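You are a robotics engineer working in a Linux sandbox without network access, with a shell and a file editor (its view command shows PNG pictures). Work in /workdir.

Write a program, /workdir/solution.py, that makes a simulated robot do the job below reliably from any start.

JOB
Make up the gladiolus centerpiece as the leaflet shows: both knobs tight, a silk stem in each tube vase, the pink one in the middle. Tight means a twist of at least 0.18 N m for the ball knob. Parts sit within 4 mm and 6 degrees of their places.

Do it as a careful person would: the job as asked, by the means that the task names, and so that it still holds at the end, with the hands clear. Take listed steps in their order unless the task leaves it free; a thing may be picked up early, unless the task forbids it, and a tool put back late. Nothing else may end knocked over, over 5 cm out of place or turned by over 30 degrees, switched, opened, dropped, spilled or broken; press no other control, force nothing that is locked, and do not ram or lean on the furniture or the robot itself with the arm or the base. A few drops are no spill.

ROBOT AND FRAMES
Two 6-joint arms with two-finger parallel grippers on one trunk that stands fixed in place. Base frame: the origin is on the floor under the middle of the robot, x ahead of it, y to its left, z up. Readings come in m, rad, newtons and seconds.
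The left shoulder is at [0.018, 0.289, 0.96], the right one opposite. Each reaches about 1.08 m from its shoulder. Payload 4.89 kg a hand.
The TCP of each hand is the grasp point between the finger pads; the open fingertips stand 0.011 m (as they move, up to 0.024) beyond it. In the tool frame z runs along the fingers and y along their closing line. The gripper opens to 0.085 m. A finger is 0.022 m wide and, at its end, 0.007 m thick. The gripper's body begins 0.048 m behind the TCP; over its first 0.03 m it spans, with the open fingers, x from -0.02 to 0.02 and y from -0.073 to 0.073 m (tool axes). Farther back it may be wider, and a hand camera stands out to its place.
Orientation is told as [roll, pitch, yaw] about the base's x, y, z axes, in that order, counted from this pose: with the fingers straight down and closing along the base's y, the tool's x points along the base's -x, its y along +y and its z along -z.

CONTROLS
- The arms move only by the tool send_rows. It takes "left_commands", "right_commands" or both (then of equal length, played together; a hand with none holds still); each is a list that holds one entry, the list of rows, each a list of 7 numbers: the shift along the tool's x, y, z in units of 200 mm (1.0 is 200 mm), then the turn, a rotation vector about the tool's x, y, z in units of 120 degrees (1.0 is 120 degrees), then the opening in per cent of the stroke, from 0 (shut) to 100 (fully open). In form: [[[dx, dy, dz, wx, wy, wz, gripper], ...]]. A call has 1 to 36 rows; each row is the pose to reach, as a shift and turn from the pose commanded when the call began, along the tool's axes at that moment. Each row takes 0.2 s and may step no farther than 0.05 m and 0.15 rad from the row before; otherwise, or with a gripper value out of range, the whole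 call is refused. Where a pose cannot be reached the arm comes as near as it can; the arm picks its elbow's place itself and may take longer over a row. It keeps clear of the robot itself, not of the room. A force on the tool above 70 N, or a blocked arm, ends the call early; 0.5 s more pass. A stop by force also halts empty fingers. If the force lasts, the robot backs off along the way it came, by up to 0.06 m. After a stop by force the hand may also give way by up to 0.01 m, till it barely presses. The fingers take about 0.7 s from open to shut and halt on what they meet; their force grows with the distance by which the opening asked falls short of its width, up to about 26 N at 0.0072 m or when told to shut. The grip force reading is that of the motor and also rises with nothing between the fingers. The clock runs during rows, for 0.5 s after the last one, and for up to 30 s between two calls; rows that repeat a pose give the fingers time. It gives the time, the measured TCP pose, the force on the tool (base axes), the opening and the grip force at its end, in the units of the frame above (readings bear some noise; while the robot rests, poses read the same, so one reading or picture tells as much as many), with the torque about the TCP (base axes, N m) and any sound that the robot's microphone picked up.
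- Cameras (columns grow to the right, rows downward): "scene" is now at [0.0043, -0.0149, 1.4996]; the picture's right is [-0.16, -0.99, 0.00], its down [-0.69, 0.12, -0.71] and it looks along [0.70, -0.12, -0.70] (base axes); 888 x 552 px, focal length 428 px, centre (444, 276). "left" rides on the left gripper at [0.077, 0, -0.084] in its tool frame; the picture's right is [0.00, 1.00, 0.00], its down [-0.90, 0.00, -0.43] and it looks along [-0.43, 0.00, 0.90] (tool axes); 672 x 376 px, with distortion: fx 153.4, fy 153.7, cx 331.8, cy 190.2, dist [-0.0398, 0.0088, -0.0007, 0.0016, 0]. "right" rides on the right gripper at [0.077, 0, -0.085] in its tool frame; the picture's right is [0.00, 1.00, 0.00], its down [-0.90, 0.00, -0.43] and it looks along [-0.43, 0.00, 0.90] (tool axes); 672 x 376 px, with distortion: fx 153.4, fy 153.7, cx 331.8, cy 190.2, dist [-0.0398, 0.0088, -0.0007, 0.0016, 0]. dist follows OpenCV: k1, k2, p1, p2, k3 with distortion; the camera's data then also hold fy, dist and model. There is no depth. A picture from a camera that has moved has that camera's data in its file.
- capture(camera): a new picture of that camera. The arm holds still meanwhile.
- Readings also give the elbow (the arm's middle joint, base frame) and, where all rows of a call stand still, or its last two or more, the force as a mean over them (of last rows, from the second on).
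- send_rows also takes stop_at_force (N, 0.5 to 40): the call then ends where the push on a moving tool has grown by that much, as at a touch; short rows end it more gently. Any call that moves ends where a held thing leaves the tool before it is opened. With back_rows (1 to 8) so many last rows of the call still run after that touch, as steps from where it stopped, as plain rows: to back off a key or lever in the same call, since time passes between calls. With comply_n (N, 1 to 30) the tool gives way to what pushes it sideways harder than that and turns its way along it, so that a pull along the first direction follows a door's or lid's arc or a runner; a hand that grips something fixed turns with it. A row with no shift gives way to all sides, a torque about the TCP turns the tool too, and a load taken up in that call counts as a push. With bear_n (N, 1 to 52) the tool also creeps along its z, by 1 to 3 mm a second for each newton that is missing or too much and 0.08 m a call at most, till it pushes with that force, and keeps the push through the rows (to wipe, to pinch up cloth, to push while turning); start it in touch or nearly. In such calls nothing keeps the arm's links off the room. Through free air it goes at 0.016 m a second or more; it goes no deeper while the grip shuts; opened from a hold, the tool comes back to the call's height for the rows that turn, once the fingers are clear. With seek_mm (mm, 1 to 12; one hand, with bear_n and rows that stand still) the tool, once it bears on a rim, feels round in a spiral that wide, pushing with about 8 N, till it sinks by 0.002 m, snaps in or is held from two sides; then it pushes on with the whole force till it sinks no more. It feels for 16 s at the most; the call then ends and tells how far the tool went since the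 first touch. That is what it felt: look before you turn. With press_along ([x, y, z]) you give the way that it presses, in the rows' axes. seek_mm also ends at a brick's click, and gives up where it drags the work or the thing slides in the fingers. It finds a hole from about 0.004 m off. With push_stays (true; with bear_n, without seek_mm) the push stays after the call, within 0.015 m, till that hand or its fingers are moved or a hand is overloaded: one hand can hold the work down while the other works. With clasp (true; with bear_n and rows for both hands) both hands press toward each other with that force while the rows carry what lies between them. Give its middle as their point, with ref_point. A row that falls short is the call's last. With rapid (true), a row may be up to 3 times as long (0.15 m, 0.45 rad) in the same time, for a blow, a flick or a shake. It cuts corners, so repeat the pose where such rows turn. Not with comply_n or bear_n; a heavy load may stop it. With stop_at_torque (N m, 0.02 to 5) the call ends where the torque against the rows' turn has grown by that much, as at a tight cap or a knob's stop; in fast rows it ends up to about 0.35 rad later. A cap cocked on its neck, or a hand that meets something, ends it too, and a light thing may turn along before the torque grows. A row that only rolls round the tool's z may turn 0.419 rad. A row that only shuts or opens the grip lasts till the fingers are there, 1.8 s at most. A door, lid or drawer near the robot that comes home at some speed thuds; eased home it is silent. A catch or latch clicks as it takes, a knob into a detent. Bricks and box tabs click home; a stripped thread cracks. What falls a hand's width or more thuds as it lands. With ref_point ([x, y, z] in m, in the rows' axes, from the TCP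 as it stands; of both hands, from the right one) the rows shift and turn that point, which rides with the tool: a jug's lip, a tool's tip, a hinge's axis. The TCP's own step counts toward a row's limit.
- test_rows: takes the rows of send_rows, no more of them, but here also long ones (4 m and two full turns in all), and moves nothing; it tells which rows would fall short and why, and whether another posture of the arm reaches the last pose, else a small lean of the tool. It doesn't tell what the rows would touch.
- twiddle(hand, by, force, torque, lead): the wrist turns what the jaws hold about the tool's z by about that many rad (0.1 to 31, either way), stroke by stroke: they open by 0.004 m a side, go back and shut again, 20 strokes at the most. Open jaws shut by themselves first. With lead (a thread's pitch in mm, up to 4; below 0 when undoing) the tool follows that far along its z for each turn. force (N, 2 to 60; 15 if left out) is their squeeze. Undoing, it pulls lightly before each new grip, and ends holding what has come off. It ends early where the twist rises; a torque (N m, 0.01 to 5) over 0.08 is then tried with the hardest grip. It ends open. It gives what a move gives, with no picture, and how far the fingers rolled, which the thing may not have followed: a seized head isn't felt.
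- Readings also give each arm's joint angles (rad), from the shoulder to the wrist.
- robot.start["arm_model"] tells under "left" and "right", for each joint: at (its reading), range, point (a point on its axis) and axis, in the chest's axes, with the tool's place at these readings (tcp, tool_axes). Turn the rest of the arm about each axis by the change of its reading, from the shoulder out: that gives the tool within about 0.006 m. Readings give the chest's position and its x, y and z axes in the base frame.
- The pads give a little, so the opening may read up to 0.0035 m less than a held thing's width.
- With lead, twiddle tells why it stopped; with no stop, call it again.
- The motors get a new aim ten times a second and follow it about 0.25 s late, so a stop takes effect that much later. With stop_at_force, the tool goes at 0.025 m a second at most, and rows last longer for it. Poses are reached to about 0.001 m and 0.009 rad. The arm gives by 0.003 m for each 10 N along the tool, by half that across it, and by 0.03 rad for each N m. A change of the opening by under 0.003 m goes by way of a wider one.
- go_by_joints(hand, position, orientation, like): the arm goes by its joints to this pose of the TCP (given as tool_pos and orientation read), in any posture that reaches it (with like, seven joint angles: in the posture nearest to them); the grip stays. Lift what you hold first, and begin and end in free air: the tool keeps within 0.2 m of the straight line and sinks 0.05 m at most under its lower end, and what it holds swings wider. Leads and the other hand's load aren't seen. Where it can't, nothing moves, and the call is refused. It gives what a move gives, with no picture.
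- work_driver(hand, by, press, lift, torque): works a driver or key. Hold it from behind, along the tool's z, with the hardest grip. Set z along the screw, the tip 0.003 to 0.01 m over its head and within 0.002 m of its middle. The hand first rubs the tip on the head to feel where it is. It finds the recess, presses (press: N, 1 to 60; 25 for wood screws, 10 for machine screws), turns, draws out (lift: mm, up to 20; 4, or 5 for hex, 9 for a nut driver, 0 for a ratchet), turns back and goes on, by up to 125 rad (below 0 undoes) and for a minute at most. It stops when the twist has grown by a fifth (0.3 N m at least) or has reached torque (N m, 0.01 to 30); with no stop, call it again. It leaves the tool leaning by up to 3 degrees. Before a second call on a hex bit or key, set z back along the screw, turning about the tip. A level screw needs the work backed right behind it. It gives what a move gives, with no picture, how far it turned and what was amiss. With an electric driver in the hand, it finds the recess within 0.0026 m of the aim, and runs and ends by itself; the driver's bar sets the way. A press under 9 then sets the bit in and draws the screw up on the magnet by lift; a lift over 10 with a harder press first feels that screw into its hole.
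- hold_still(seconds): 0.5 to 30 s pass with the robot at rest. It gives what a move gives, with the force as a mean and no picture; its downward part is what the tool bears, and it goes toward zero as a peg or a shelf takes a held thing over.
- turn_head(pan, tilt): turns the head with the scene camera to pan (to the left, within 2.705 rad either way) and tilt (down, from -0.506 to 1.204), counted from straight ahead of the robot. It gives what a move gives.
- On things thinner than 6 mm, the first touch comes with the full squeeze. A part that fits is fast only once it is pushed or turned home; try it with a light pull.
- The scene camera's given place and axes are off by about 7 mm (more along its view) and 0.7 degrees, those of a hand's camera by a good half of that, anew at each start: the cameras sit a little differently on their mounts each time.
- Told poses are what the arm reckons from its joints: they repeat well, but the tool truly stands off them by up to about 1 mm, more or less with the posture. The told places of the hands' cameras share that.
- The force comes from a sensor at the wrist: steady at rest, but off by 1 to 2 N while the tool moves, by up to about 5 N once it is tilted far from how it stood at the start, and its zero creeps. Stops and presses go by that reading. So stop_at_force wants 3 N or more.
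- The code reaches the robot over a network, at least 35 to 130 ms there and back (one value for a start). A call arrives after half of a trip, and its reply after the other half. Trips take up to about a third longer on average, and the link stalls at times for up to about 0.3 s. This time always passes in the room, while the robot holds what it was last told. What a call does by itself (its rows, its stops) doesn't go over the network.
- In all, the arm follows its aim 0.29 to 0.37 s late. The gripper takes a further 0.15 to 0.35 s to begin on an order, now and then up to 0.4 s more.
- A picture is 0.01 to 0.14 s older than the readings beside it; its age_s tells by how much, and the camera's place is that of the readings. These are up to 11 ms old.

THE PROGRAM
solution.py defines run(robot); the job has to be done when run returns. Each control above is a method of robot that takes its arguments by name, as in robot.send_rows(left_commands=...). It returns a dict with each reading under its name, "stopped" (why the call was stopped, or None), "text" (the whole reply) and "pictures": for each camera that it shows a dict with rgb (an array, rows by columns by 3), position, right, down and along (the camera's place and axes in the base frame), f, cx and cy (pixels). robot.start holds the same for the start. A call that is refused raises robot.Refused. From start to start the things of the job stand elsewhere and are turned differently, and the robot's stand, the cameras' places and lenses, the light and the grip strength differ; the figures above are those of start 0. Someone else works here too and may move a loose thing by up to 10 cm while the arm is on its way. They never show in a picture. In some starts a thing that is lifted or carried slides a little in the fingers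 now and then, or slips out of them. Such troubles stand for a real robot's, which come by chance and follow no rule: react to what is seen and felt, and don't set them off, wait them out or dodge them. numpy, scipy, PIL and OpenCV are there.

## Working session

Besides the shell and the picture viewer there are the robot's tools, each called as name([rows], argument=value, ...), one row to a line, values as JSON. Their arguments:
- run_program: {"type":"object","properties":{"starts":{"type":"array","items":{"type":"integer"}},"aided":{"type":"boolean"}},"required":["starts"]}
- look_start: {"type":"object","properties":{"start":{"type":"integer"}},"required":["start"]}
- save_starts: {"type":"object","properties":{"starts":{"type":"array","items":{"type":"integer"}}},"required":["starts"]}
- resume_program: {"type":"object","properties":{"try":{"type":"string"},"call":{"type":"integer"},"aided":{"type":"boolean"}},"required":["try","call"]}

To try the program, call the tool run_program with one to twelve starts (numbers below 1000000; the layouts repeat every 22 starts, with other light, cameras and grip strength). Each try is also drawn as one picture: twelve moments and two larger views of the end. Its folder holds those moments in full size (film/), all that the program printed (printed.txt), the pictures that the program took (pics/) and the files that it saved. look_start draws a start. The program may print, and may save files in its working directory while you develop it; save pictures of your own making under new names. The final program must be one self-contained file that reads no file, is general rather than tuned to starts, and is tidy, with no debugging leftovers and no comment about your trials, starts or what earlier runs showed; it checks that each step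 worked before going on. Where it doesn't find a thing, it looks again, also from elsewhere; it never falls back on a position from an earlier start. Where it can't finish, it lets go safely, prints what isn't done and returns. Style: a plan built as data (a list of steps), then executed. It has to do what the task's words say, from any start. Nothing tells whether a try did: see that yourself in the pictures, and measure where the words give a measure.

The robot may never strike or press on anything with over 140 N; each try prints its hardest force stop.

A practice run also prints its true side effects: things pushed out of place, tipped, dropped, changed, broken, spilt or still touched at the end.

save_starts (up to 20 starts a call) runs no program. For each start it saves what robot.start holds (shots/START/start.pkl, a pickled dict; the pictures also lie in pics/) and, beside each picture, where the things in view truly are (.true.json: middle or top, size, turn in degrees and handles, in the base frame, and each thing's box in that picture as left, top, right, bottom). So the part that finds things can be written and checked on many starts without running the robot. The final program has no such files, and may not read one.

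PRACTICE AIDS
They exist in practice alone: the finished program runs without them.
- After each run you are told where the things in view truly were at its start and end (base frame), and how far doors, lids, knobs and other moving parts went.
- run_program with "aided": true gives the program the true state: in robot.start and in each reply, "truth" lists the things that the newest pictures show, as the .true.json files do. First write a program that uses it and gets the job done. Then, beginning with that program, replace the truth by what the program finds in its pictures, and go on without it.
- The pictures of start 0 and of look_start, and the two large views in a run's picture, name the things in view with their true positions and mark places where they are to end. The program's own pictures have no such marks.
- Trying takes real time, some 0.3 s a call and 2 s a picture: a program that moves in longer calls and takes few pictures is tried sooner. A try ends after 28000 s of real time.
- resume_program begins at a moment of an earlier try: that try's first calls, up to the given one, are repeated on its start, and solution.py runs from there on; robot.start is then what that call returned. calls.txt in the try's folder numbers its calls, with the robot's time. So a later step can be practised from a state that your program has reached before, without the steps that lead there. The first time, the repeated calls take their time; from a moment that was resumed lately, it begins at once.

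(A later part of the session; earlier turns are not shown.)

```bash
cd /workdir && cat src/a_head.py src/b_view.py src/c_fit.py src/d_hand.py
```

```text
"""Assembles the gladiolus centerpiece: rail, two knobs, three tube vases, three stems."""
import itertools
from dataclasses import dataclass, field, replace
from functools import cached_property

import cv2
import numpy as np
from scipy import ndimage
from scipy.spatial.transform import Rotation

# The bench and the parts, in metres.
TABLE, BENCH_FRONT = 0.74, 0.6
BOARD_LENGTH = 0.27
BASE_WIDTH, BASE_TOP, SOCKET_DEPTH = 0.085, 0.026, 0.014
RAIL_WIDTH, RAIL_THICKNESS = 0.046, 0.012
HOLDER_LENGTH, HOLDER_WIDTH, HOLDER_TOP, HOLDER_FLOOR = 0.19, 0.06, 0.026, 0.006
HOLES, HOLDER_HOLES, HOLE_RADIUS = (-0.07, 0.0, 0.07), (-0.065, 0.0, 0.065), 0.013
POSTS, POST_RADIUS, COLLAR_RADIUS, STUD_RADIUS = (-0.118, 0.118), 0.005, 0.008, 0.003
COLLAR_TOP, STUD_TOP = 0.108, 0.128
RAIL_MIDDLE, RAIL_TOP = COLLAR_TOP + RAIL_THICKNESS / 2, COLLAR_TOP + RAIL_THICKNESS
KNOB_RADIUS, KNOB_CENTRE, KNOB_FOOT = 0.013, 0.020, 0.009
TUBE_RADIUS, TUBE_BORE, TUBE_LENGTH = 0.0125, 0.011, 0.145
STEM_RADIUS, STEM_LENGTH, STALK_LENGTH, BLOOM_RADIUS, STEM_REST = 0.0039, 0.358, 0.158, 0.034, 0.037
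SHEET_WIDTH, SHEET_LEAN, SHEET_TOP = 0.42, 0.134, 0.265

X, Y, Z = np.eye(3)
TOOL_DOWN = np.diag([-1.0, 1.0, -1.0])


class Failed(Exception):
    """A step did not work out."""


# ---------------------------------------------------------------- poses (4 x 4 matrices)

def pose(position=(0, 0, 0), axes=np.eye(3)):
    matrix = np.eye(4)
    matrix[:3, :3], matrix[:3, 3] = axes, position
    return matrix


def turn(vector):
    return Rotation.from_rotvec(np.asarray(vector, float)).as_matrix()


def turn_vector(axes):
    return Rotation.from_matrix(axes[:3, :3]).as_rotvec()


def flat(x, y, yaw=0.0, z=TABLE):
    return pose((x, y, z), turn(Z * yaw))


def nudge(six):
    """The pose for a shift and a rotation vector."""
    return pose(six[:3], turn(six[3:]))


def shifted(frame, shift):
    return pose(frame[:3, 3] + shift, frame[:3, :3])


def inverse(frame):
    return pose(-frame[:3, :3].T @ frame[:3, 3], frame[:3, :3].T)


def tidy(frame):
    """The pose freed of rounding errors."""
    return pose(frame[:3, 3], Rotation.from_matrix(frame[:3, :3]).as_matrix())


def apply(frame, points):
    return np.asarray(points, float) @ frame[:3, :3].T + frame[:3, 3]


def carried(frames, points):
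    """The points as they lie in each of many poses."""
    return points @ np.swapaxes(frames[..., :3, :3], -1, -2) + frames[..., None, :3, 3]


def spun(angle):
    return pose(axes=turn(Z * angle))


def displacement(first, second):
    """How far two poses are apart, a turn counting as at a lever of 0.13 m."""
    return norm((first - second)[:3, 3]) + 0.13 * norm(turn_vector(inverse(first) @ second))


def yaw_of(frame):
    return bearing(frame[:3, 0])


def heading(angle):
    return np.stack([np.cos(angle), np.sin(angle), np.zeros_like(angle)], -1)


def bearing(vector):
    return np.arctan2(vector[..., 1], vector[..., 0])


def wrap(angle):
    return (angle + np.pi) % (2 * np.pi) - np.pi


def norm(vectors):
    return np.linalg.norm(vectors, axis=-1)


def unit(vectors):
    return vectors / np.maximum(norm(vectors), 1e-12)[..., None]


def along(origin, axis):
    """A pose at origin whose z is the given axis, turned as little as can be."""
    side = np.cross(Z, axis)
    return pose(origin, turn(unit(side) * np.arctan2(norm(side), axis[2])))


# ---------------------------------------------------------------- pictures

class View:
    """A picture with its camera. All views of one camera share `mount`, the error of its told place."""

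    def __init__(self, picture, mount):
        self.rgb = cv2.GaussianBlur(picture['rgb'].astype(np.float32), (0, 0), 0.6)
        axes = np.array([picture['right'], picture['down'], picture['along']], float).T
        self.told = pose(picture['position'], Rotation.from_matrix(axes).as_matrix())
        self.focal = np.array([picture['f'], picture.get('fy', picture['f'])])
        self.centre = np.array([picture['cx'], picture['cy']])
        self.lens = np.array(picture.get('dist', np.zeros(5)), float)
        self.mount = mount
        self.free = np.ones(self.rgb.shape[:2], np.float32)
        self.tool = None

    @property
    def frame(self):
        return self.told @ nudge(self.mount)

    @property
    def eye(self):
        return self.frame[:3, 3]

    def project(self, points):
        local = apply(inverse(self.frame), points)
        x, y = np.moveaxis(local[..., :2] / np.maximum(local[..., 2:], 1e-3), -1, 0)
        k1, k2, p1, p2, k3 = self.lens
        r = x * x + y * y
        gain = 1 + r * (k1 + r * (k2 + r * k3))
        bent = np.stack([x * gain + 2 * p1 * x * y + p2 * (r + 2 * x * x),
                         y * gain + 2 * p2 * x * y + p1 * (r + 2 * y * y)], -1)
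        return np.clip(bent * self.focal + self.centre, -3000, 3000)

    def sample(self, pixels, image=None):
        """The image's values at an array of pixels of any shape."""
        image = self.rgb if image is None else image
        spots = np.asarray(pixels, np.float32).reshape(-1, 2)
        padded = np.pad(spots, ((0, 1024 - len(spots) % 1024), (0, 0))).reshape(-1, 1024, 2)
        values = cv2.remap(image, padded, None, cv2.INTER_LINEAR).reshape((-1,) + image.shape[2:])
        return values[:len(spots)].reshape(np.shape(pixels)[:-1] + image.shape[2:])

    def shows(self, pixels):
        return self.sample(pixels, self.free) > 0.99

    def hide(self, points, margin=2):
        """Marks the hull of these points as hidden."""
        hull = cv2.convexHull(np.round(self.project(points)).astype(np.int32))
        cv2.fillConvexPoly(self.free, hull, 0)
        cv2.polylines(self.free, [hull], True, 0, 2 * margin + 1)


# ---------------------------------------------------------------- outlines of the parts
# An outline lists edge points in the part's frame: point (3), tangent (3), outward direction (3), sort of edge.

RIM, WOOD, BRASS, GOLD, GLASS, CLOSE_GLASS, LEAF = range(7)


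def edges(points, tangent, outward, sort):
    return np.column_stack(np.broadcast_arrays(points, tangent, outward) + (np.full(len(points), sort),))


def ring(x, z, radius, count, sort=RIM):
    spokes = heading(np.arange(count) * 2 * np.pi / count)
    return edges((x, 0, z) + radius * spokes, np.cross(Z, spokes), spokes, sort)


def board(length, width, top, holes):
    lengthwise = np.linspace(-0.48, 0.48, 40)[:, None] * length * X
    crosswise = np.linspace(-0.42, 0.42, 10)[:, None] * width * Y
    return np.vstack([edges(lengthwise + (0, s * width / 2, top), X, s * Y, WOOD) for s in (-1, 1)]
                     + [edges(crosswise + (s * length / 2, 0, top), Y, s * X, WOOD) for s in (-1, 1)]
                     + [ring(x, top, HOLE_RADIUS, 28) for x in holes])


def cylinder(eye, x, low, high, radius, count, sort):
    """The two sides of a cylinder along z as they show from eye."""
    toward = (eye - (x, 0, 0)) * (1, 1, 0)
    if norm(toward) < 1.3 * radius:
        return np.zeros((0, 10))
    axis = (x, 0, 0) + np.linspace(low, high, count)[:, None] * Z
    spokes = heading(bearing(toward) + np.arccos(radius / norm(toward)) * np.array([-1, 1]))
    return np.vstack([edges(axis + radius * spoke, Z, spoke, sort) for spoke in spokes])


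def base_outline(eye):
    posts = [cylinder(eye, x, BASE_TOP + 0.012, COLLAR_TOP - 0.014, POST_RADIUS, 12, BRASS) for x in POSTS]
    return np.vstack([board(BOARD_LENGTH, BASE_WIDTH, BASE_TOP, HOLES)] + posts)


def rail_outline(eye):
    face = RAIL_THICKNESS * (eye[2] > 0)
    return np.vstack([board(BOARD_LENGTH, RAIL_WIDTH, face, HOLES)] + [ring(x, face, 0.0034, 12) for x in POSTS])


def stand_outline(eye):
    top = board(BOARD_LENGTH, RAIL_WIDTH, RAIL_TOP, HOLES)
    return np.vstack([top, base_outline(eye)[::2]])


def holder_outline(eye):
    return board(HOLDER_LENGTH, HOLDER_WIDTH, HOLDER_TOP, HOLDER_HOLES)


def knob_outline(eye):
    centre = KNOB_CENTRE * Z
    share = KNOB_RADIUS / norm(eye - centre)
    circle = ring(0, KNOB_RADIUS * share, KNOB_RADIUS * np.sqrt(1 - share ** 2), 36)
    points, tangent, outward = (circle[:, k:k + 3] @ along(centre, unit(eye - centre))[:3, :3].T for k in (0, 3, 6))
    ball = edges(centre + points, tangent, outward, GOLD)
    rim = ring(0, 0, KNOB_FOOT, 28, GOLD)
    rim = rim[(((eye - rim[:, :3]) * (rim[:, 6:9] + 0.3 * Z)).sum(1) > 0) != (eye[2] < 0)]
    foot = np.vstack([rim, cylinder(eye, 0, 0.002, 0.004, KNOB_FOOT - 0.001, 2, GOLD)])

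    def passes(model, point):
        return norm(np.cross(point - eye, unit(model[:, :3] - eye)))

    return np.vstack([ball[passes(ball, 0.004 * Z) > KNOB_FOOT], foot[passes(foot, centre) > KNOB_RADIUS + 0.001]])


def tube_outline(eye):
    """The sides, the outer arcs of both ends, and the arc of the mouth where two layers of glass give way to one."""
    def arc(z, radius, outward, is_outer):
        distance = norm(eye - z * Z)
        rim = ring(0, z, radius, int(np.clip(8 / distance, 32, 90)))
        sight = eye - rim[:, :3]
        rim = rim[((sight * rim[:, 6:9]).sum(1) > 0) ^ (sight @ outward > 0) == is_outer]
        sort = CLOSE_GLASS if z > 0 and distance < 0.135 else GLASS
        return edges(rim[:, :3], rim[:, 3:6], rim[:, 6:9] * (1 if is_outer else -1) + outward, sort)

    sides = cylinder(eye, 0, 0.004, TUBE_LENGTH - 0.004, TUBE_RADIUS, 24, GLASS)
    mouth = arc(TUBE_LENGTH, TUBE_RADIUS, Z, True), arc(TUBE_LENGTH, TUBE_BORE, Z, False)
    return np.vstack([sides, arc(0, TUBE_RADIUS, -Z, True), *mouth])


def stem_outline(eye):
    across = heading(bearing(eye) + np.pi / 2)
    foot = edges(STEM_RADIUS * np.linspace(-0.3, 0.3, 8)[:, None] * across, across, -Z, LEAF)
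    return np.vstack([cylinder(eye, 0, 0.008, STALK_LENGTH - 0.01, STEM_RADIUS, 30, LEAF), foot])


def sheet_points(across, up):
    """Points on a leaflet's leaning sheet, given in shares of its width and height."""
    across, up = np.broadcast_arrays(across, up)
    return np.column_stack([SHEET_LEAN * up.ravel(), SHEET_WIDTH * across.ravel(), SHEET_TOP * up.ravel()])


def leaflet_outline(eye):
    sides = [edges(sheet_points(s / 2, np.linspace(0.05, 0.9, 20)), (SHEET_LEAN, 0, SHEET_TOP), s * Y, WOOD) for s in (-1, 1)]
    return np.vstack(sides + [edges(sheet_points(np.linspace(-0.48, 0.48, 40), 0), Y, -X, WOOD)])


# ---------------------------------------------------------------- fitting outlines to pictures

def edge_strength(colours, sorts):
    """How much each step of the inside-to-outside colour profiles looks like its sort of edge."""
    red, green, blue = np.moveaxis(colours + 4, -1, 0)
    light = (red + green + blue) / 3
    level = light.max(axis=1, keepdims=True)
    brighter = np.gradient(light, axis=1) / level
    yellower = np.gradient((red - blue) / (red + blue), axis=1)
    redder, bluer = (np.gradient(channel, axis=1) / channel.max(axis=1, keepdims=True) for channel in (red, blue))
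    less_green = np.maximum(np.gradient(red - green, axis=1), 0) / level
    tint_ends = np.clip(100 * ndimage.gaussian_filter1d(np.log(red / green), 2, axis=1, order=1, mode='nearest'), 0, 1)
    change = np.sqrt((np.gradient(colours, axis=1) ** 2).mean(-1)) / level
    strengths = [brighter, np.hypot(change, 1.5 * yellower), np.hypot(change, yellower), bluer, redder,
                 redder * tint_ends, np.sqrt(2 * less_green * change)]
    return np.choose(sorts[:, None].astype(int), strengths)


class Match:
    """The edges of one picture that lie within `reach` pixels of a part's outline."""

    def __init__(self, view, frame, kind, others, reach):
        eye = apply(inverse(frame), view.eye)
        model = kind.outline(eye)
        points = model[:, :3]
        pixels, ahead, out = view.project(apply(frame, [points, points + 1e-4 * model[:, 3:6], points + 1e-4 * model[:, 6:9]]))
        normals = unit((ahead - pixels)[:, ::-1] * (1, -1))
        normals *= np.sign(((out - pixels) * normals).sum(1))[:, None]
        steps = np.arange(-reach - 1, reach + 1.01, 0.5)
        lines = pixels[:, None] + steps[:, None] * normals[:, None]
        hidden = kind.body.hides(eye, points, own=True) | others.hides(view.eye, apply(frame, points))
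        shown = view.shows(lines).all(1) & ~hidden
        self.view, self.looked_for = view, int(shown.sum())
        strength = edge_strength(view.sample(lines), model[:, 9])
        inner = strength[:, 1:-1]
        peaks = (inner > strength[:, :-2]) & (inner >= strength[:, 2:])
        liking = np.sqrt(np.maximum(inner, 0)) * np.exp(-0.5 * (steps[1:-1] / reach) ** 2)
        best = np.argmax(liking * peaks, 1)
        rows = np.arange(len(best))
        before, peak, after = (strength[rows, best + k] for k in range(3))
        offsets = steps[best + 1] + 0.25 * (before - after) / np.minimum(before - 2 * peak + after, -1e-9)
        found = shown & peaks[rows, best] & (peak > 0.012)
        self.points, self.normals = points[found], normals[found]
        self.pixels = pixels[found] + offsets[found, None] * self.normals
        self.weights = np.minimum(peak[found] / 0.04, 1.0)

    def misses(self, frame):
        return ((self.view.project(apply(frame, self.points)) - self.pixels) * self.normals).sum(1)


@dataclass(eq=False)
class Fit:
    """A part's pose as fitted to some pictures.

    `freedom` maps the coordinates of the part's frame, or of the `pivot` pose, to how far they may be off.
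    """
    kind: 'Kind'
    frame: np.ndarray
    views: list
    freedom: dict
    others: 'Solids'
    pivot: np.ndarray = None
    matches: list = field(default_factory=list)

    def misses(self):
        return np.concatenate([match.misses(self.frame) for match in self.matches])

    @property
    def looked_for(self):
        return sum(match.looked_for for match in self.matches)

    @property
    def agreement(self):
        """The share of the outline in sight that lies on a clear edge."""
        trust = np.concatenate([match.weights for match in self.matches])
        return np.sqrt(trust[abs(self.misses()) < 0.8]).sum() / (self.looked_for + 4)


def adjust(fits, reaches=(5, 4, 3, 2, 1.5), mounts=()):
    """Moves the fits' poses, and the given (mount, spread) pairs, till the outlines lie on the edges."""
    spreads = np.array([s for f in fits for s in f.freedom.values()] + [s for _, six in mounts for s in six])
    pivots = [f.frame if f.pivot is None else f.pivot for f in fits]
    starts = [inverse(pivot) @ f.frame for f, pivot in zip(fits, pivots)]
    values = np.concatenate([np.zeros(len(spreads) - 6 * len(mounts))] + [mount for mount, _ in mounts])

    def place(vector):
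        rest = iter(vector)
        for fit, pivot, start in zip(fits, pivots, starts):
            six = np.zeros(6)
            six[list(fit.freedom)] = [next(rest) for _ in fit.freedom]
            fit.frame = pivot @ nudge(six) @ start
        for mount, _ in mounts:
            mount[:] = [next(rest) for _ in mount]

    def misses(vector):
        place(vector)
        return np.concatenate([f.misses() for f in fits])

    for reach in reaches:
        for fit in fits:
            fit.matches = [Match(view, fit.frame, fit.kind, fit.others, reach) for view in fit.views]
        trust = np.concatenate([m.weights for f in fits for m in f.matches])
        here = misses(values)
        slopes = np.column_stack([(misses(values + 1e-5 * step) - here) / 1e-5 for step in np.eye(len(values))])
        change = np.zeros(len(values))
        for scale in np.geomspace(reach, max(0.35, 0.15 * reach), 6):
            weighted = slopes.T * trust / (1 + ((here + slopes @ change) / scale) ** 2) ** 2
            change = -np.linalg.solve(weighted @ slopes + np.diag(spreads ** -2.0), weighted @ here + values / spreads ** 2)
        values = values + change
        place(values)
    return fits[0]


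def clearest(fits):
    return max(fits, key=lambda fit: fit.agreement)


def refit(fit, reach=7):
    """The fit adjusted to the nearest edges, unless some within `reach` pixels suit it clearly better."""
    near, far = (adjust([replace(fit)], (*first, 3, 2, 1.5)) for first in ((3,), (reach, 0.7 * reach, 4)))
    return far if far.agreement > near.agreement + 0.12 else near


HAND_MOUNT = 0.004, 0.004, 0.008, 0.007, 0.007, 0.007
HEAD_MOUNT = 0.007, 0.007, 0.014, 0.012, 0.012, 0.012


# ---------------------------------------------------------------- the hand's shape (tool frame)

def fingertip(width):
    """How far the fingertips stand beyond the TCP at this opening."""
    return 0.024 - 0.94 * (0.0568 - np.sqrt(0.057 ** 2 - (width / 2 - 0.005) ** 2))


def corners(xs, ys, zs):
    return np.array(list(itertools.product(xs, ys, zs)))


def hand_hulls(width):
    """Convex pieces that cover what the hand's own camera sees of it."""
    half, tip = width / 2, fingertip(width)
    hulls = [corners((-0.02, 0.02), (-0.04, 0.04), (-0.054, -0.07))]
    for side in (-1, 1):
        joint = corners((-0.018, 0.018), side * (half + np.array([-0.001, 0.03])), (tip - 0.04, tip - 0.056))
        hulls.append(corners((-0.011, 0.011), side * (half + np.array([0, 0.012])), (tip, tip - 0.045)))
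        hulls.append(np.vstack([joint, corners((-0.02, 0.02), (side * 0.006, side * 0.073), (-0.075,))]))
    return hulls


def hand_balls(width):
    """Rows of centre and radius of balls that cover the hand."""
    half, tip = width / 2, fingertip(width)
    finger = [(x, half + 0.006, tip - back, 0.006) for x in (-0.005, 0.005) for back in (0.006, 0.018, 0.032)]
    linkage = [(0, half + 0.015, tip - 0.052, 0.016), (0, 0.05, -0.072, 0.022), (0, 0.019, -0.068, 0.023)]
    side = np.array(finger + linkage)
    middle = [(0, 0, z, 0.045) for z in (-0.115, -0.16, -0.21)]
    fittings = [(0.083, 0, -0.1, 0.026), (0.05, 0, -0.11, 0.02), (-0.038, 0, -0.104, 0.028)]
    return np.vstack([side, side * (1, -1, 1, 1), middle, fittings])
```

```bash
cd /workdir && cat src/e_arm.py src/f_kinds.py src/g_find.py
```

```text
# ---------------------------------------------------------------- arms

UPPER_ARM, FOREARM, WRIST_OFFSET, WRIST_LINK, TOOL_LENGTH, LINK_RADIUS = 0.425, 0.392, 0.134, 0.1, 0.242, 0.06
STROKE = 0.085


def tool_axes(yaw=0.0, pitch=0.0, roll=0.0):
    """Fingers down and turned by yaw; then swung away from the camera's side by pitch and sideways by roll."""
    return Rotation.from_euler('ZYX', [yaw, -pitch, roll]).as_matrix() @ TOOL_DOWN


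def blend(start, end, count):
    """Evenly spaced poses on the shortest way from start (left out) to end."""
    shares = np.arange(1, count + 1)[:, None] / count
    frames = np.tile(start, (count, 1, 1))
    frames[:, :3, 3] += shares * (end - start)[:3, 3]
    frames[:, :3, :3] = start[:3, :3] @ turn(shares * turn_vector(inverse(start) @ end))
    return frames


def trace(waypoints, pace=0.04, swing=0.13):
    """The poses, one to a row, that lead from the first waypoint through the others."""
    legs = []
    for start, end in zip(waypoints, waypoints[1:]):
        size = max(norm((end - start)[:3, 3]) / pace, norm(turn_vector(inverse(start) @ end)) / swing)
        legs.append(blend(start, end, int(size) + 1))
    return np.concatenate(legs)


class Link:
    """The line to the robot, with its newest readings."""

    def __init__(self, robot):
        self.robot, self.readings = robot, dict(robot.start)

    def call(self, control, **arguments):
        try:
            reply = getattr(self.robot, control)(**arguments)
        except self.robot.Refused as refusal:
            raise Failed(f'{control} was refused: {refusal}') from refusal
        self.readings.update(reply)
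        return reply

    def view(self, camera, mount):
        return View(self.call('capture', camera=camera)['pictures'][camera], mount)


class Arm:
    """One arm with its hand and its camera."""

    def __init__(self, link, side):
        self.link, self.side = link, side
        self.inward = 1 if side == 'right' else -1
        start = link.robot.start
        self.root = np.add(start['arm_model'][side]['point'][0], start['chest position'])
        self.mount = np.zeros(6)
        self.camera = inverse(self.frame) @ View(start['pictures'][side], self.mount).told
        self.opening = STROKE
        self.aim = self.frame
        self.home = pose((0.45, -0.63 * self.inward, 1.15), tool_axes())
        self.load = self.hold = self.first_hold = None

    def read(self, name):
        return self.link.readings[f'{self.side}_{name}']

    @property
    def frame(self):
        return pose(self.read('tool_pos'), Rotation.from_euler('xyz', self.read('orientation')).as_matrix() @ TOOL_DOWN)

    @property
    def width(self):
        return self.read('grip_width')

    @property
    def force(self):
        return np.array(self.read('force'))

    @property
    def balls(self):
        """Balls that cover the hand and its load, in the tool frame."""
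        if self.load is None:
            return hand_balls(self.opening)
        balls = self.load.kind.body.balls
        return np.vstack([hand_balls(self.width), np.column_stack([apply(self.load.local, balls[:, :3]), balls[:, 3]])])

    def holds(self, part, frame):
        """Notes that the hand holds the part, which is at this pose."""
        part.put(frame, self)
        self.load = part
        self.hold = self.first_hold = part.local

    def posture(self, frames):
        """For tool poses: how far they are inside the arm's range (m), the last joint, and elbow and wrist points."""
        tool_x, tool_z = frames[..., :3, 0], frames[..., :3, 2]
        wrist = frames[..., :3, 3] - TOOL_LENGTH * tool_z - self.root
        aside = np.arcsin(WRIST_OFFSET / np.maximum(norm(wrist[..., :2]), WRIST_OFFSET))
        azimuth = np.arctan2(wrist[..., 1], wrist[..., 0]) - self.inward * aside
        forward = np.stack([np.cos(azimuth), np.sin(azimuth), 0 * azimuth], -1)
        leftward = np.cross(Z, forward)
        link = np.cross(tool_z, leftward)
        squareness, link = norm(link), unit(link)
        knuckle = wrist - WRIST_LINK * link
        ahead, above = (knuckle * forward).sum(-1), knuckle[..., 2]
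        span = np.hypot(ahead, above)
        lift = np.arccos(np.clip((span ** 2 + UPPER_ARM ** 2 - FOREARM ** 2) / (2 * span * UPPER_ARM), -1, 1))
        lift = (lift + np.arctan2(above, ahead))[..., None]
        elbow = UPPER_ARM * (np.cos(lift) * forward + np.sin(lift) * Z)
        roll = np.arctan2((np.cross(tool_x, link) * tool_z).sum(-1), -(tool_x * link).sum(-1))
        slack = np.minimum.reduce([UPPER_ARM + FOREARM - 0.008 - span, span - 0.25, 0.2 * (2.95 - abs(roll)),
                                   0.2 * (squareness - 0.35), 0.2 * ((link * forward).sum(-1) + 0.2)])
        forearm_end = knuckle - self.inward * WRIST_OFFSET * leftward
        return slack, roll, np.stack([(elbow + 2 * forearm_end) / 3, forearm_end, knuckle, wrist], -2) + self.root

    def send(self, frames, opening=None, **options):
        """Plays the poses as rows. Tells whether a force or torque stopped them."""
        self.opening = self.opening if opening is None else opening
        grip = float(np.clip(100 * self.opening / STROKE, 0, 100))
        for first in range(0, len(frames), 36):
            steps = inverse(self.aim) @ np.array(frames[first:first + 36])
            turns = Rotation.from_matrix(steps[:, :3, :3]).as_rotvec()
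            rows = np.column_stack([steps[:, :3, 3] / 0.2, turns / np.radians(120), np.full(len(steps), grip)])
            reply = self.link.call('send_rows', **{f'{self.side}_commands': [rows.tolist()]}, **options)
            stopped = bool(reply['stopped']) or 'out of reach' in reply['text']
            self.aim = self.frame if stopped else tidy(frames[first + len(steps) - 1])
            if self.load is not None and ('left the tool' in reply['text'] or self.width < 0.003):
                name, self.load = self.load.kind.name, None
                raise Failed(f'the {name} has slipped out of the {self.side} hand')
            if stopped:
                return True
        return False

    def move(self, *waypoints, pace=0.04, swing=0.13, rest=2, **options):
        legs = [list(trace(leg, pace, swing)) for leg in zip((self.aim,) + waypoints, waypoints)]
        return self.send([frame for leg in legs for frame in leg + leg[-1:] * rest], **options)

    def ease(self, goal, force=15, rest=2):
        """Goes to a nearby pose, but stops where something pushes back with this force. Tells whether it stopped."""
        return self.move(goal, pace=0.004, rest=rest, stop_at_force=force)

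    def settle(self, goal, force=15):
        """Goes to a nearby pose as exactly as the arm can. Tells whether the way was free."""
        for _ in range(4):
            if self.ease(goal, force):
                return False
            if displacement(goal, self.frame) < 0.0009:
                break
            self.aim = blend(self.aim, self.frame, 3)[1]
        return True

    def grip(self, opening):
        self.send([self.aim] * 2, opening)

    def look(self):
        """A picture with the hand masked out. Its place is reckoned from the tool's, so that the two agree."""
        view = self.link.view(self.side, self.mount)
        view.tool = pose(self.read('tool_pos'), view.told[:3, :3] @ self.camera[:3, :3].T)
        view.told = view.tool @ self.camera
        for hull in hand_hulls(self.width):
            view.hide(apply(view.tool, hull), 4)
        return view


# ---------------------------------------------------------------- solids

def block(length, width, low, high, x=0.0):
    return pose((x, 0, (low + high) / 2)), (length / 2, width / 2, (high - low) / 2), 0.0


def rod(radius, low, high, x=0.0):
    return pose((x, 0, (low + high) / 2)), (radius, radius, (high - low) / 2), radius


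class Solids:
    """Boxes whose upright edges may be rounded, each given as (pose, half sizes, radius)."""

    def __init__(self, pieces):
        self.pieces = list(pieces)
        self.inward = np.array([inverse(frame) for frame, _, _ in self.pieces]).reshape(-1, 4, 4)
        self.half = np.array([half for _, half, _ in self.pieces]).reshape(-1, 3)
        self.radius = np.array([radius for _, _, radius in self.pieces])

    def local(self, points):
        turned = np.asarray(points) @ self.inward[:, :3, :3].reshape(-1, 3).T
        return turned.reshape(np.shape(points)[:-1] + self.half.shape) + self.inward[:, :3, 3]

    def distance(self, points):
        """How far each point is from the nearest solid; about zero or less inside one."""
        x, y, z = np.moveaxis(abs(self.local(points)) - self.half, -1, 0)
        beside = np.hypot(np.maximum(x + self.radius, 0), np.maximum(y + self.radius, 0)) - self.radius
        return np.hypot(np.maximum(beside, 0), np.maximum(z, 0)).min(-1, initial=1.0)

    def hides(self, eye, points, own=False):
        """Which points lie in or behind a solid; a part's own solid does not hide the points on it."""
        start, ends = self.local(eye), self.local(points)
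        sight = np.where(ends == start, 1e-9, ends - start)
        near, far = np.sort([(side * self.half - start) / sight for side in (-1, 1)], 0)
        crossed = np.maximum(near.max(-1), 0) < np.minimum(far.min(-1), 1)
        on_it = (abs(ends) < self.half + 0.0015).all(-1)
        return (crossed & ~(on_it & own)).any(-1)

    @cached_property
    def balls(self):
        """Rows of centre and radius that fill the solids."""
        rows = []
        for frame, half, _ in self.pieces:
            radius = min(half)
            spans = [np.linspace(radius - h, h - radius, 1 + int(np.ceil((h - radius) / max(radius, 0.009)))) for h in half]
            rows += [(*centre, radius) for centre in apply(frame, corners(*spans))]
        return np.array(rows)


# ---------------------------------------------------------------- what marks a part in a picture

@dataclass(frozen=True)
class Cue:
    """A way in which a spot differs from its surroundings: a mix of log red, green and blue."""
    mix: tuple
    surroundings: float
    level: float


DARK = Cue((-0.33, -0.33, -0.33), 0.07, 0.35)
PALE = Cue((-1, 0, 1), 0.25, 0.12)
WHITE = Cue((-1, 0, 1), 0.7, 0.3)
GOLDEN = Cue((0.5, 0.5, -1), 0.09, 0.35)
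GREEN = Cue((-1, 1, 0), 0.11, 0.13)
STALK = Cue((-1, 1.3, -0.3), 0.03, 0.15)
PETAL = Cue((0, -1, 1), 0.25, 0.15)


def board_marks(length, width, top, holes, pale=1.0):
    hollows = [ring(x, top, 0.006, 4)[:, :3] for x in holes]
    face = corners(np.linspace(-0.45, 0.45, 14) * length, (-0.018, 0.018), (top,))
    between = corners(holes[-1] * np.array([-1.33, -0.5, 0.5, 1.33]), (-0.006, 0.006), (top,))
    beside = corners(np.linspace(-0.4, 0.4, 5) * length, np.array([-1, 1]) * (width / 2 + 0.01), (top,))
    return [(DARK, 1.0, np.vstack(hollows)), (DARK, -0.5, face), (DARK, -0.5, between),
            (PALE, 0.5 * pale, face), (PALE, -0.3 * pale, beside)]


def axis_points(*heights):
    return corners((0,), (0,), heights)


def ball_marks(height):
    return [(GOLDEN, 1.0, ring(0, height, 0.007, 6)[:, :3]), (GOLDEN, -1.0, ring(0, height, 0.024, 12)[:, :3])]


POST_MARKS = [(GOLDEN, 0.6, corners(POSTS, (0,), (0.05, 0.085)))]
BASE_MARKS = board_marks(BOARD_LENGTH, BASE_WIDTH, BASE_TOP, HOLES) + POST_MARKS
RAIL_MARKS = board_marks(BOARD_LENGTH, RAIL_WIDTH, RAIL_THICKNESS, HOLES)
STAND_MARKS = board_marks(BOARD_LENGTH, RAIL_WIDTH, RAIL_TOP, HOLES) + POST_MARKS
HOLDER_MARKS = board_marks(HOLDER_LENGTH, HOLDER_WIDTH, HOLDER_TOP, HOLDER_HOLES, pale=0)
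KNOB_MARKS = ball_marks(KNOB_CENTRE)
TUBE_MARKS = [(GREEN, 1.0, np.vstack([ring(0, z, 0.005, 3)[:, :3] for z in (0.005, 0.04, 0.07, 0.1, 0.14)])),
              (GREEN, -0.2, axis_points(-0.03, 0.18))]
LYING_TUBE_MARKS = [(GREEN, 1.0, corners((0,), (-0.006, 0.006), np.linspace(0.005, 0.14, 7))),
                    (GREEN, -0.3, axis_points(-0.02, 0.165))]
STEM_MARKS = [(STALK, 1.0, axis_points(*np.linspace(0.005, 0.15, 12))), (STALK, -0.3, axis_points(-0.012, -0.02)),
              (PETAL, 0.5, corners((0,), (-0.012, 0.012), np.linspace(0.175, 0.27, 5)))]
LEAFLET_MARKS = [(WHITE, 1.0, sheet_points(np.linspace(-0.47, 0.47, 9), np.array([[0.03], [0.3]]))),
                 (WHITE, -0.5, sheet_points(np.linspace(-0.47, 0.47, 9), 0) - 0.015 * X),
                 (WHITE, -0.5, sheet_points(np.array([-0.54, 0.54]), 0.03))]


# ---------------------------------------------------------------- kinds of things

@dataclass(eq=False)
class Rest:
    """A way to rest on the bench, told from a level frame at `height` above it.

    The part may have any of the `poses` in that frame and shows `marks` there. `freedom` is how far it may be off from a
    first guess; `play` is what more it may be off by, which takes several pictures to tell.
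    """
    height: float
    poses: np.ndarray
    marks: list
    yaws: np.ndarray
    freedom: dict
    play: dict

    def at(self, x, y, yaw=0.0):
        return flat(x, y, yaw, TABLE + self.height)

    def under(self, frame):
        """The level frame that goes with this pose of the part."""
        level = frame @ inverse(self.poses[0])
        return flat(*level[:2, 3], bearing(level[:3, 1]) - np.pi / 2, level[2, 3])


def standing(marks, yaws=(0,), height=0.0, play=()):
    freedom = {0: 0.02, 1: 0.02} | ({2: 0.0003, 5: 0.2} if len(yaws) > 1 else {})
    return Rest(height, pose()[None], marks, np.radians(yaws), freedom, dict(play))


def sloping(middle, tilt):
    """The pose that puts the point `middle` up a part's axis at the origin, with the axis rising by tilt along x."""
    return pose(axes=turn(Y * (np.pi / 2 - tilt))) @ pose(-middle * Z)


def posed(frame, marks, yaws, height, play):
    rest = standing([(cue, weight, apply(frame, points)) for cue, weight, points in marks], yaws, height, play)
    return replace(rest, poses=frame[None])


def lying(marks, yaws, middle, height, tilt=0.0, play=()):
    return posed(sloping(middle, tilt), marks, yaws, height, play)


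def propped_rail(height, roll=0.0, pitch=0.0):
    yaws = FULL_TURN if roll or pitch else HALF_TURN
    return posed(pose(axes=turn((roll, pitch, 0))), RAIL_MARKS, yaws, height, PROPPED | {3: 0.3})


def tumbled(ground):
    """A knob that has fallen over rests on its ball, with its foot on the ground or in the air."""
    poses = [spun(yaw) @ sloping(KNOB_CENTRE, tilt) for tilt in (0.2, -0.5, -1.1) for yaw in np.radians(range(0, 360, 30))]
    rest = standing(ball_marks(0), FULL_TURN[::2], ground + KNOB_RADIUS)
    return replace(rest, poses=np.array(poses), freedom=rest.freedom | {4: 0.2, 5: 0.5})


@dataclass(eq=False)
class Kind:
    """Its rests are the usual ones, the likeliest first; its perches are where it may come to lie on other things."""
    name: str
    outline: object
    body: Solids
    rests: list
    perches: list = ()
    enough: float = 0.35
    sure: float = 0.55


HALF_TURN, FULL_TURN, PROPPED = range(0, 180, 3), range(0, 360, 3), {2: 0.012, 4: 0.12}
BASE_BODY = [block(BOARD_LENGTH, BASE_WIDTH, 0, BASE_TOP)] + [rod(COLLAR_RADIUS, BASE_TOP, STUD_TOP, x) for x in POSTS]
SHEET = pose(sheet_points(0, 0.5)[0] + 0.01 * X, turn(Y * np.arctan2(SHEET_LEAN, SHEET_TOP)))

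BASE = Kind('base', base_outline, Solids(BASE_BODY), [standing(BASE_MARKS, HALF_TURN)])
STAND = Kind('stand', stand_outline, Solids(BASE_BODY + [block(BOARD_LENGTH, RAIL_WIDTH, COLLAR_TOP, RAIL_TOP)]),
             [standing(STAND_MARKS, HALF_TURN)], enough=0.27)
HOLDER = Kind('tube holder', holder_outline, Solids([block(HOLDER_LENGTH, HOLDER_WIDTH, 0, HOLDER_TOP)]),
              [standing(HOLDER_MARKS, HALF_TURN)], enough=0.45)
RAIL = Kind('rail', rail_outline, Solids([block(BOARD_LENGTH, RAIL_WIDTH, 0, RAIL_THICKNESS)]),
            [standing(RAIL_MARKS, HALF_TURN)],
            [propped_rail(0.012), propped_rail(BASE_TOP), propped_rail(0.013, 0.6), propped_rail(0.02, 1.05),
             propped_rail(0.023, 1.57), propped_rail(BASE_TOP + 0.021, 1.2), propped_rail(0.06, pitch=0.45),
             propped_rail(COLLAR_TOP + 0.01)], enough=0.27)
KNOB = Kind('knob', knob_outline, Solids([rod(KNOB_RADIUS, 0, KNOB_CENTRE + KNOB_RADIUS)]),
            [standing(KNOB_MARKS), tumbled(0)], [standing(KNOB_MARKS, height=BASE_TOP), tumbled(BASE_TOP)],
            enough=0.3, sure=0.5)
TUBE = Kind('tube vase', tube_outline, Solids([rod(TUBE_RADIUS, 0, TUBE_LENGTH)]),
            [standing(TUBE_MARKS), lying(LYING_TUBE_MARKS, FULL_TURN[::2], TUBE_LENGTH / 2, TUBE_RADIUS)],
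            [lying(LYING_TUBE_MARKS, FULL_TURN[::2], TUBE_LENGTH / 2, height, tilt, PROPPED)
             for height, tilt in ((0.038, 0), (0.028, 0.22), (0.045, 0.5), (0.06, 0.9), (0.072, 1.25))], enough=0.3)
STEM = Kind('stem', stem_outline, Solids([rod(STEM_RADIUS, 0, STEM_LENGTH), rod(BLOOM_RADIUS, STALK_LENGTH, 0.295)]),
            [lying(STEM_MARKS, FULL_TURN, STALK_LENGTH, STEM_REST),
             lying(STEM_MARKS, FULL_TURN, STALK_LENGTH, 0.033, -0.1, {2: 0.004, 4: 0.04})],
            [lying(STEM_MARKS, FULL_TURN, STALK_LENGTH, height, tilt, PROPPED)
             for height in np.arange(0.03, 0.16, 0.025) for tilt in np.arange(-0.6, 0.9, 0.2)
             if min(height - 0.158 * np.sin(tilt), height + 0.2 * np.sin(tilt)) > -0.01])
LEAFLET = Kind('leaflet', leaflet_outline,
               Solids([(SHEET, (0.012, SHEET_WIDTH / 2, 0.15), 0.0), block(0.17, SHEET_WIDTH, 0, 0.03, 0.1)]),
               [standing(LEAFLET_MARKS, range(-15, 16, 3))], enough=0.27)


# ---------------------------------------------------------------- searching pictures

CELL = 0.003


def level_grid(low, high):
    xs, ys = (np.arange(a, b, CELL) for a, b in zip(low, high))
    return np.stack(np.broadcast_arrays(xs[:, None], ys, TABLE), -1)


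class Search:
    """Maps of a stretch of the bench, drawn from some pictures, in which parts are looked for by their marks."""
    UNSEEN = 0.3

    def __init__(self, views, low, high):
        self.views, self.low, self.high = views, np.array(low[:2]), np.array(high[:2])
        self.grid = level_grid(self.low - 0.25, self.high + 0.25)
        self.maps, self.found = {}, {}

    def contrast(self, view, cue, height):
        """The cue's strength in a level plane as one picture shows it, and how sharply it does so."""
        points = self.grid + height * Z
        pixels = view.project(points)
        shown = view.shows(pixels)
        values = 100 * np.log(view.sample(pixels) + 8) @ cue.mix
        values = np.where(shown, values - np.median(values[shown]) if shown.any() else 0, 0)
        window = int(cue.surroundings / CELL) | 1
        around = cv2.medianBlur(np.clip(values + 128.5, 0, 255).astype(np.uint8), window) - 128.0
        sharpness = view.focal[0] / (norm(points - view.eye) + 0.15)
        return np.clip((values - around) / (100 * cue.level), 0, 1), shown * sharpness

    def strength(self, cue, height):
        key = cue, round(height / 0.004)
        if key not in self.maps:
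            values, weights = np.moveaxis([self.contrast(view, cue, height) for view in self.views], 1, 0)
            self.maps[key] = (((values * weights).sum(0) + self.UNSEEN) / (weights.sum(0) + 1)).astype(np.float32)
        return self.maps[key]

    def scores(self, rest, frame, shape=(1, 1)):
        """How well a part's marks show about this level frame, and at so many cells from there along x and y."""
        total = np.zeros(shape, np.float32)
        last = np.subtract(self.grid.shape[:2], shape)
        for cue, weight, points in rest.marks:
            points = apply(frame, points) - self.grid[0, 0]
            cells = np.clip(np.round(points[:, :2] / CELL).astype(int), 0, last)
            for (i, j), height in zip(cells, points[:, 2]):
                total += np.float32(weight / len(points)) * self.strength(cue, height)[i:i + shape[0], j:j + shape[1]]
        return total / sum(max(weight, 0) for _, weight, _ in rest.marks)

    def candidates(self, rest, count=30):
        """The likeliest level frames of a part that rests in this way, the best first."""
        if rest not in self.found:
            shape = tuple(((self.high - self.low) / CELL).astype(int) + 1)
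            frames = [rest.at(*self.low, yaw) for yaw in rest.yaws]
            scores = np.array([self.scores(rest, frame, shape) for frame in frames])
            best = scores.max(0)
            peaks = np.argwhere(best == ndimage.maximum_filter(best, 9))
            peaks = peaks[np.argsort(-best[tuple(peaks.T)])[:count]]
            self.found[rest] = [shifted(frames[scores[:, i, j].argmax()], (i * CELL, j * CELL, 0)) for i, j in peaks]
        return self.found[rest]
```

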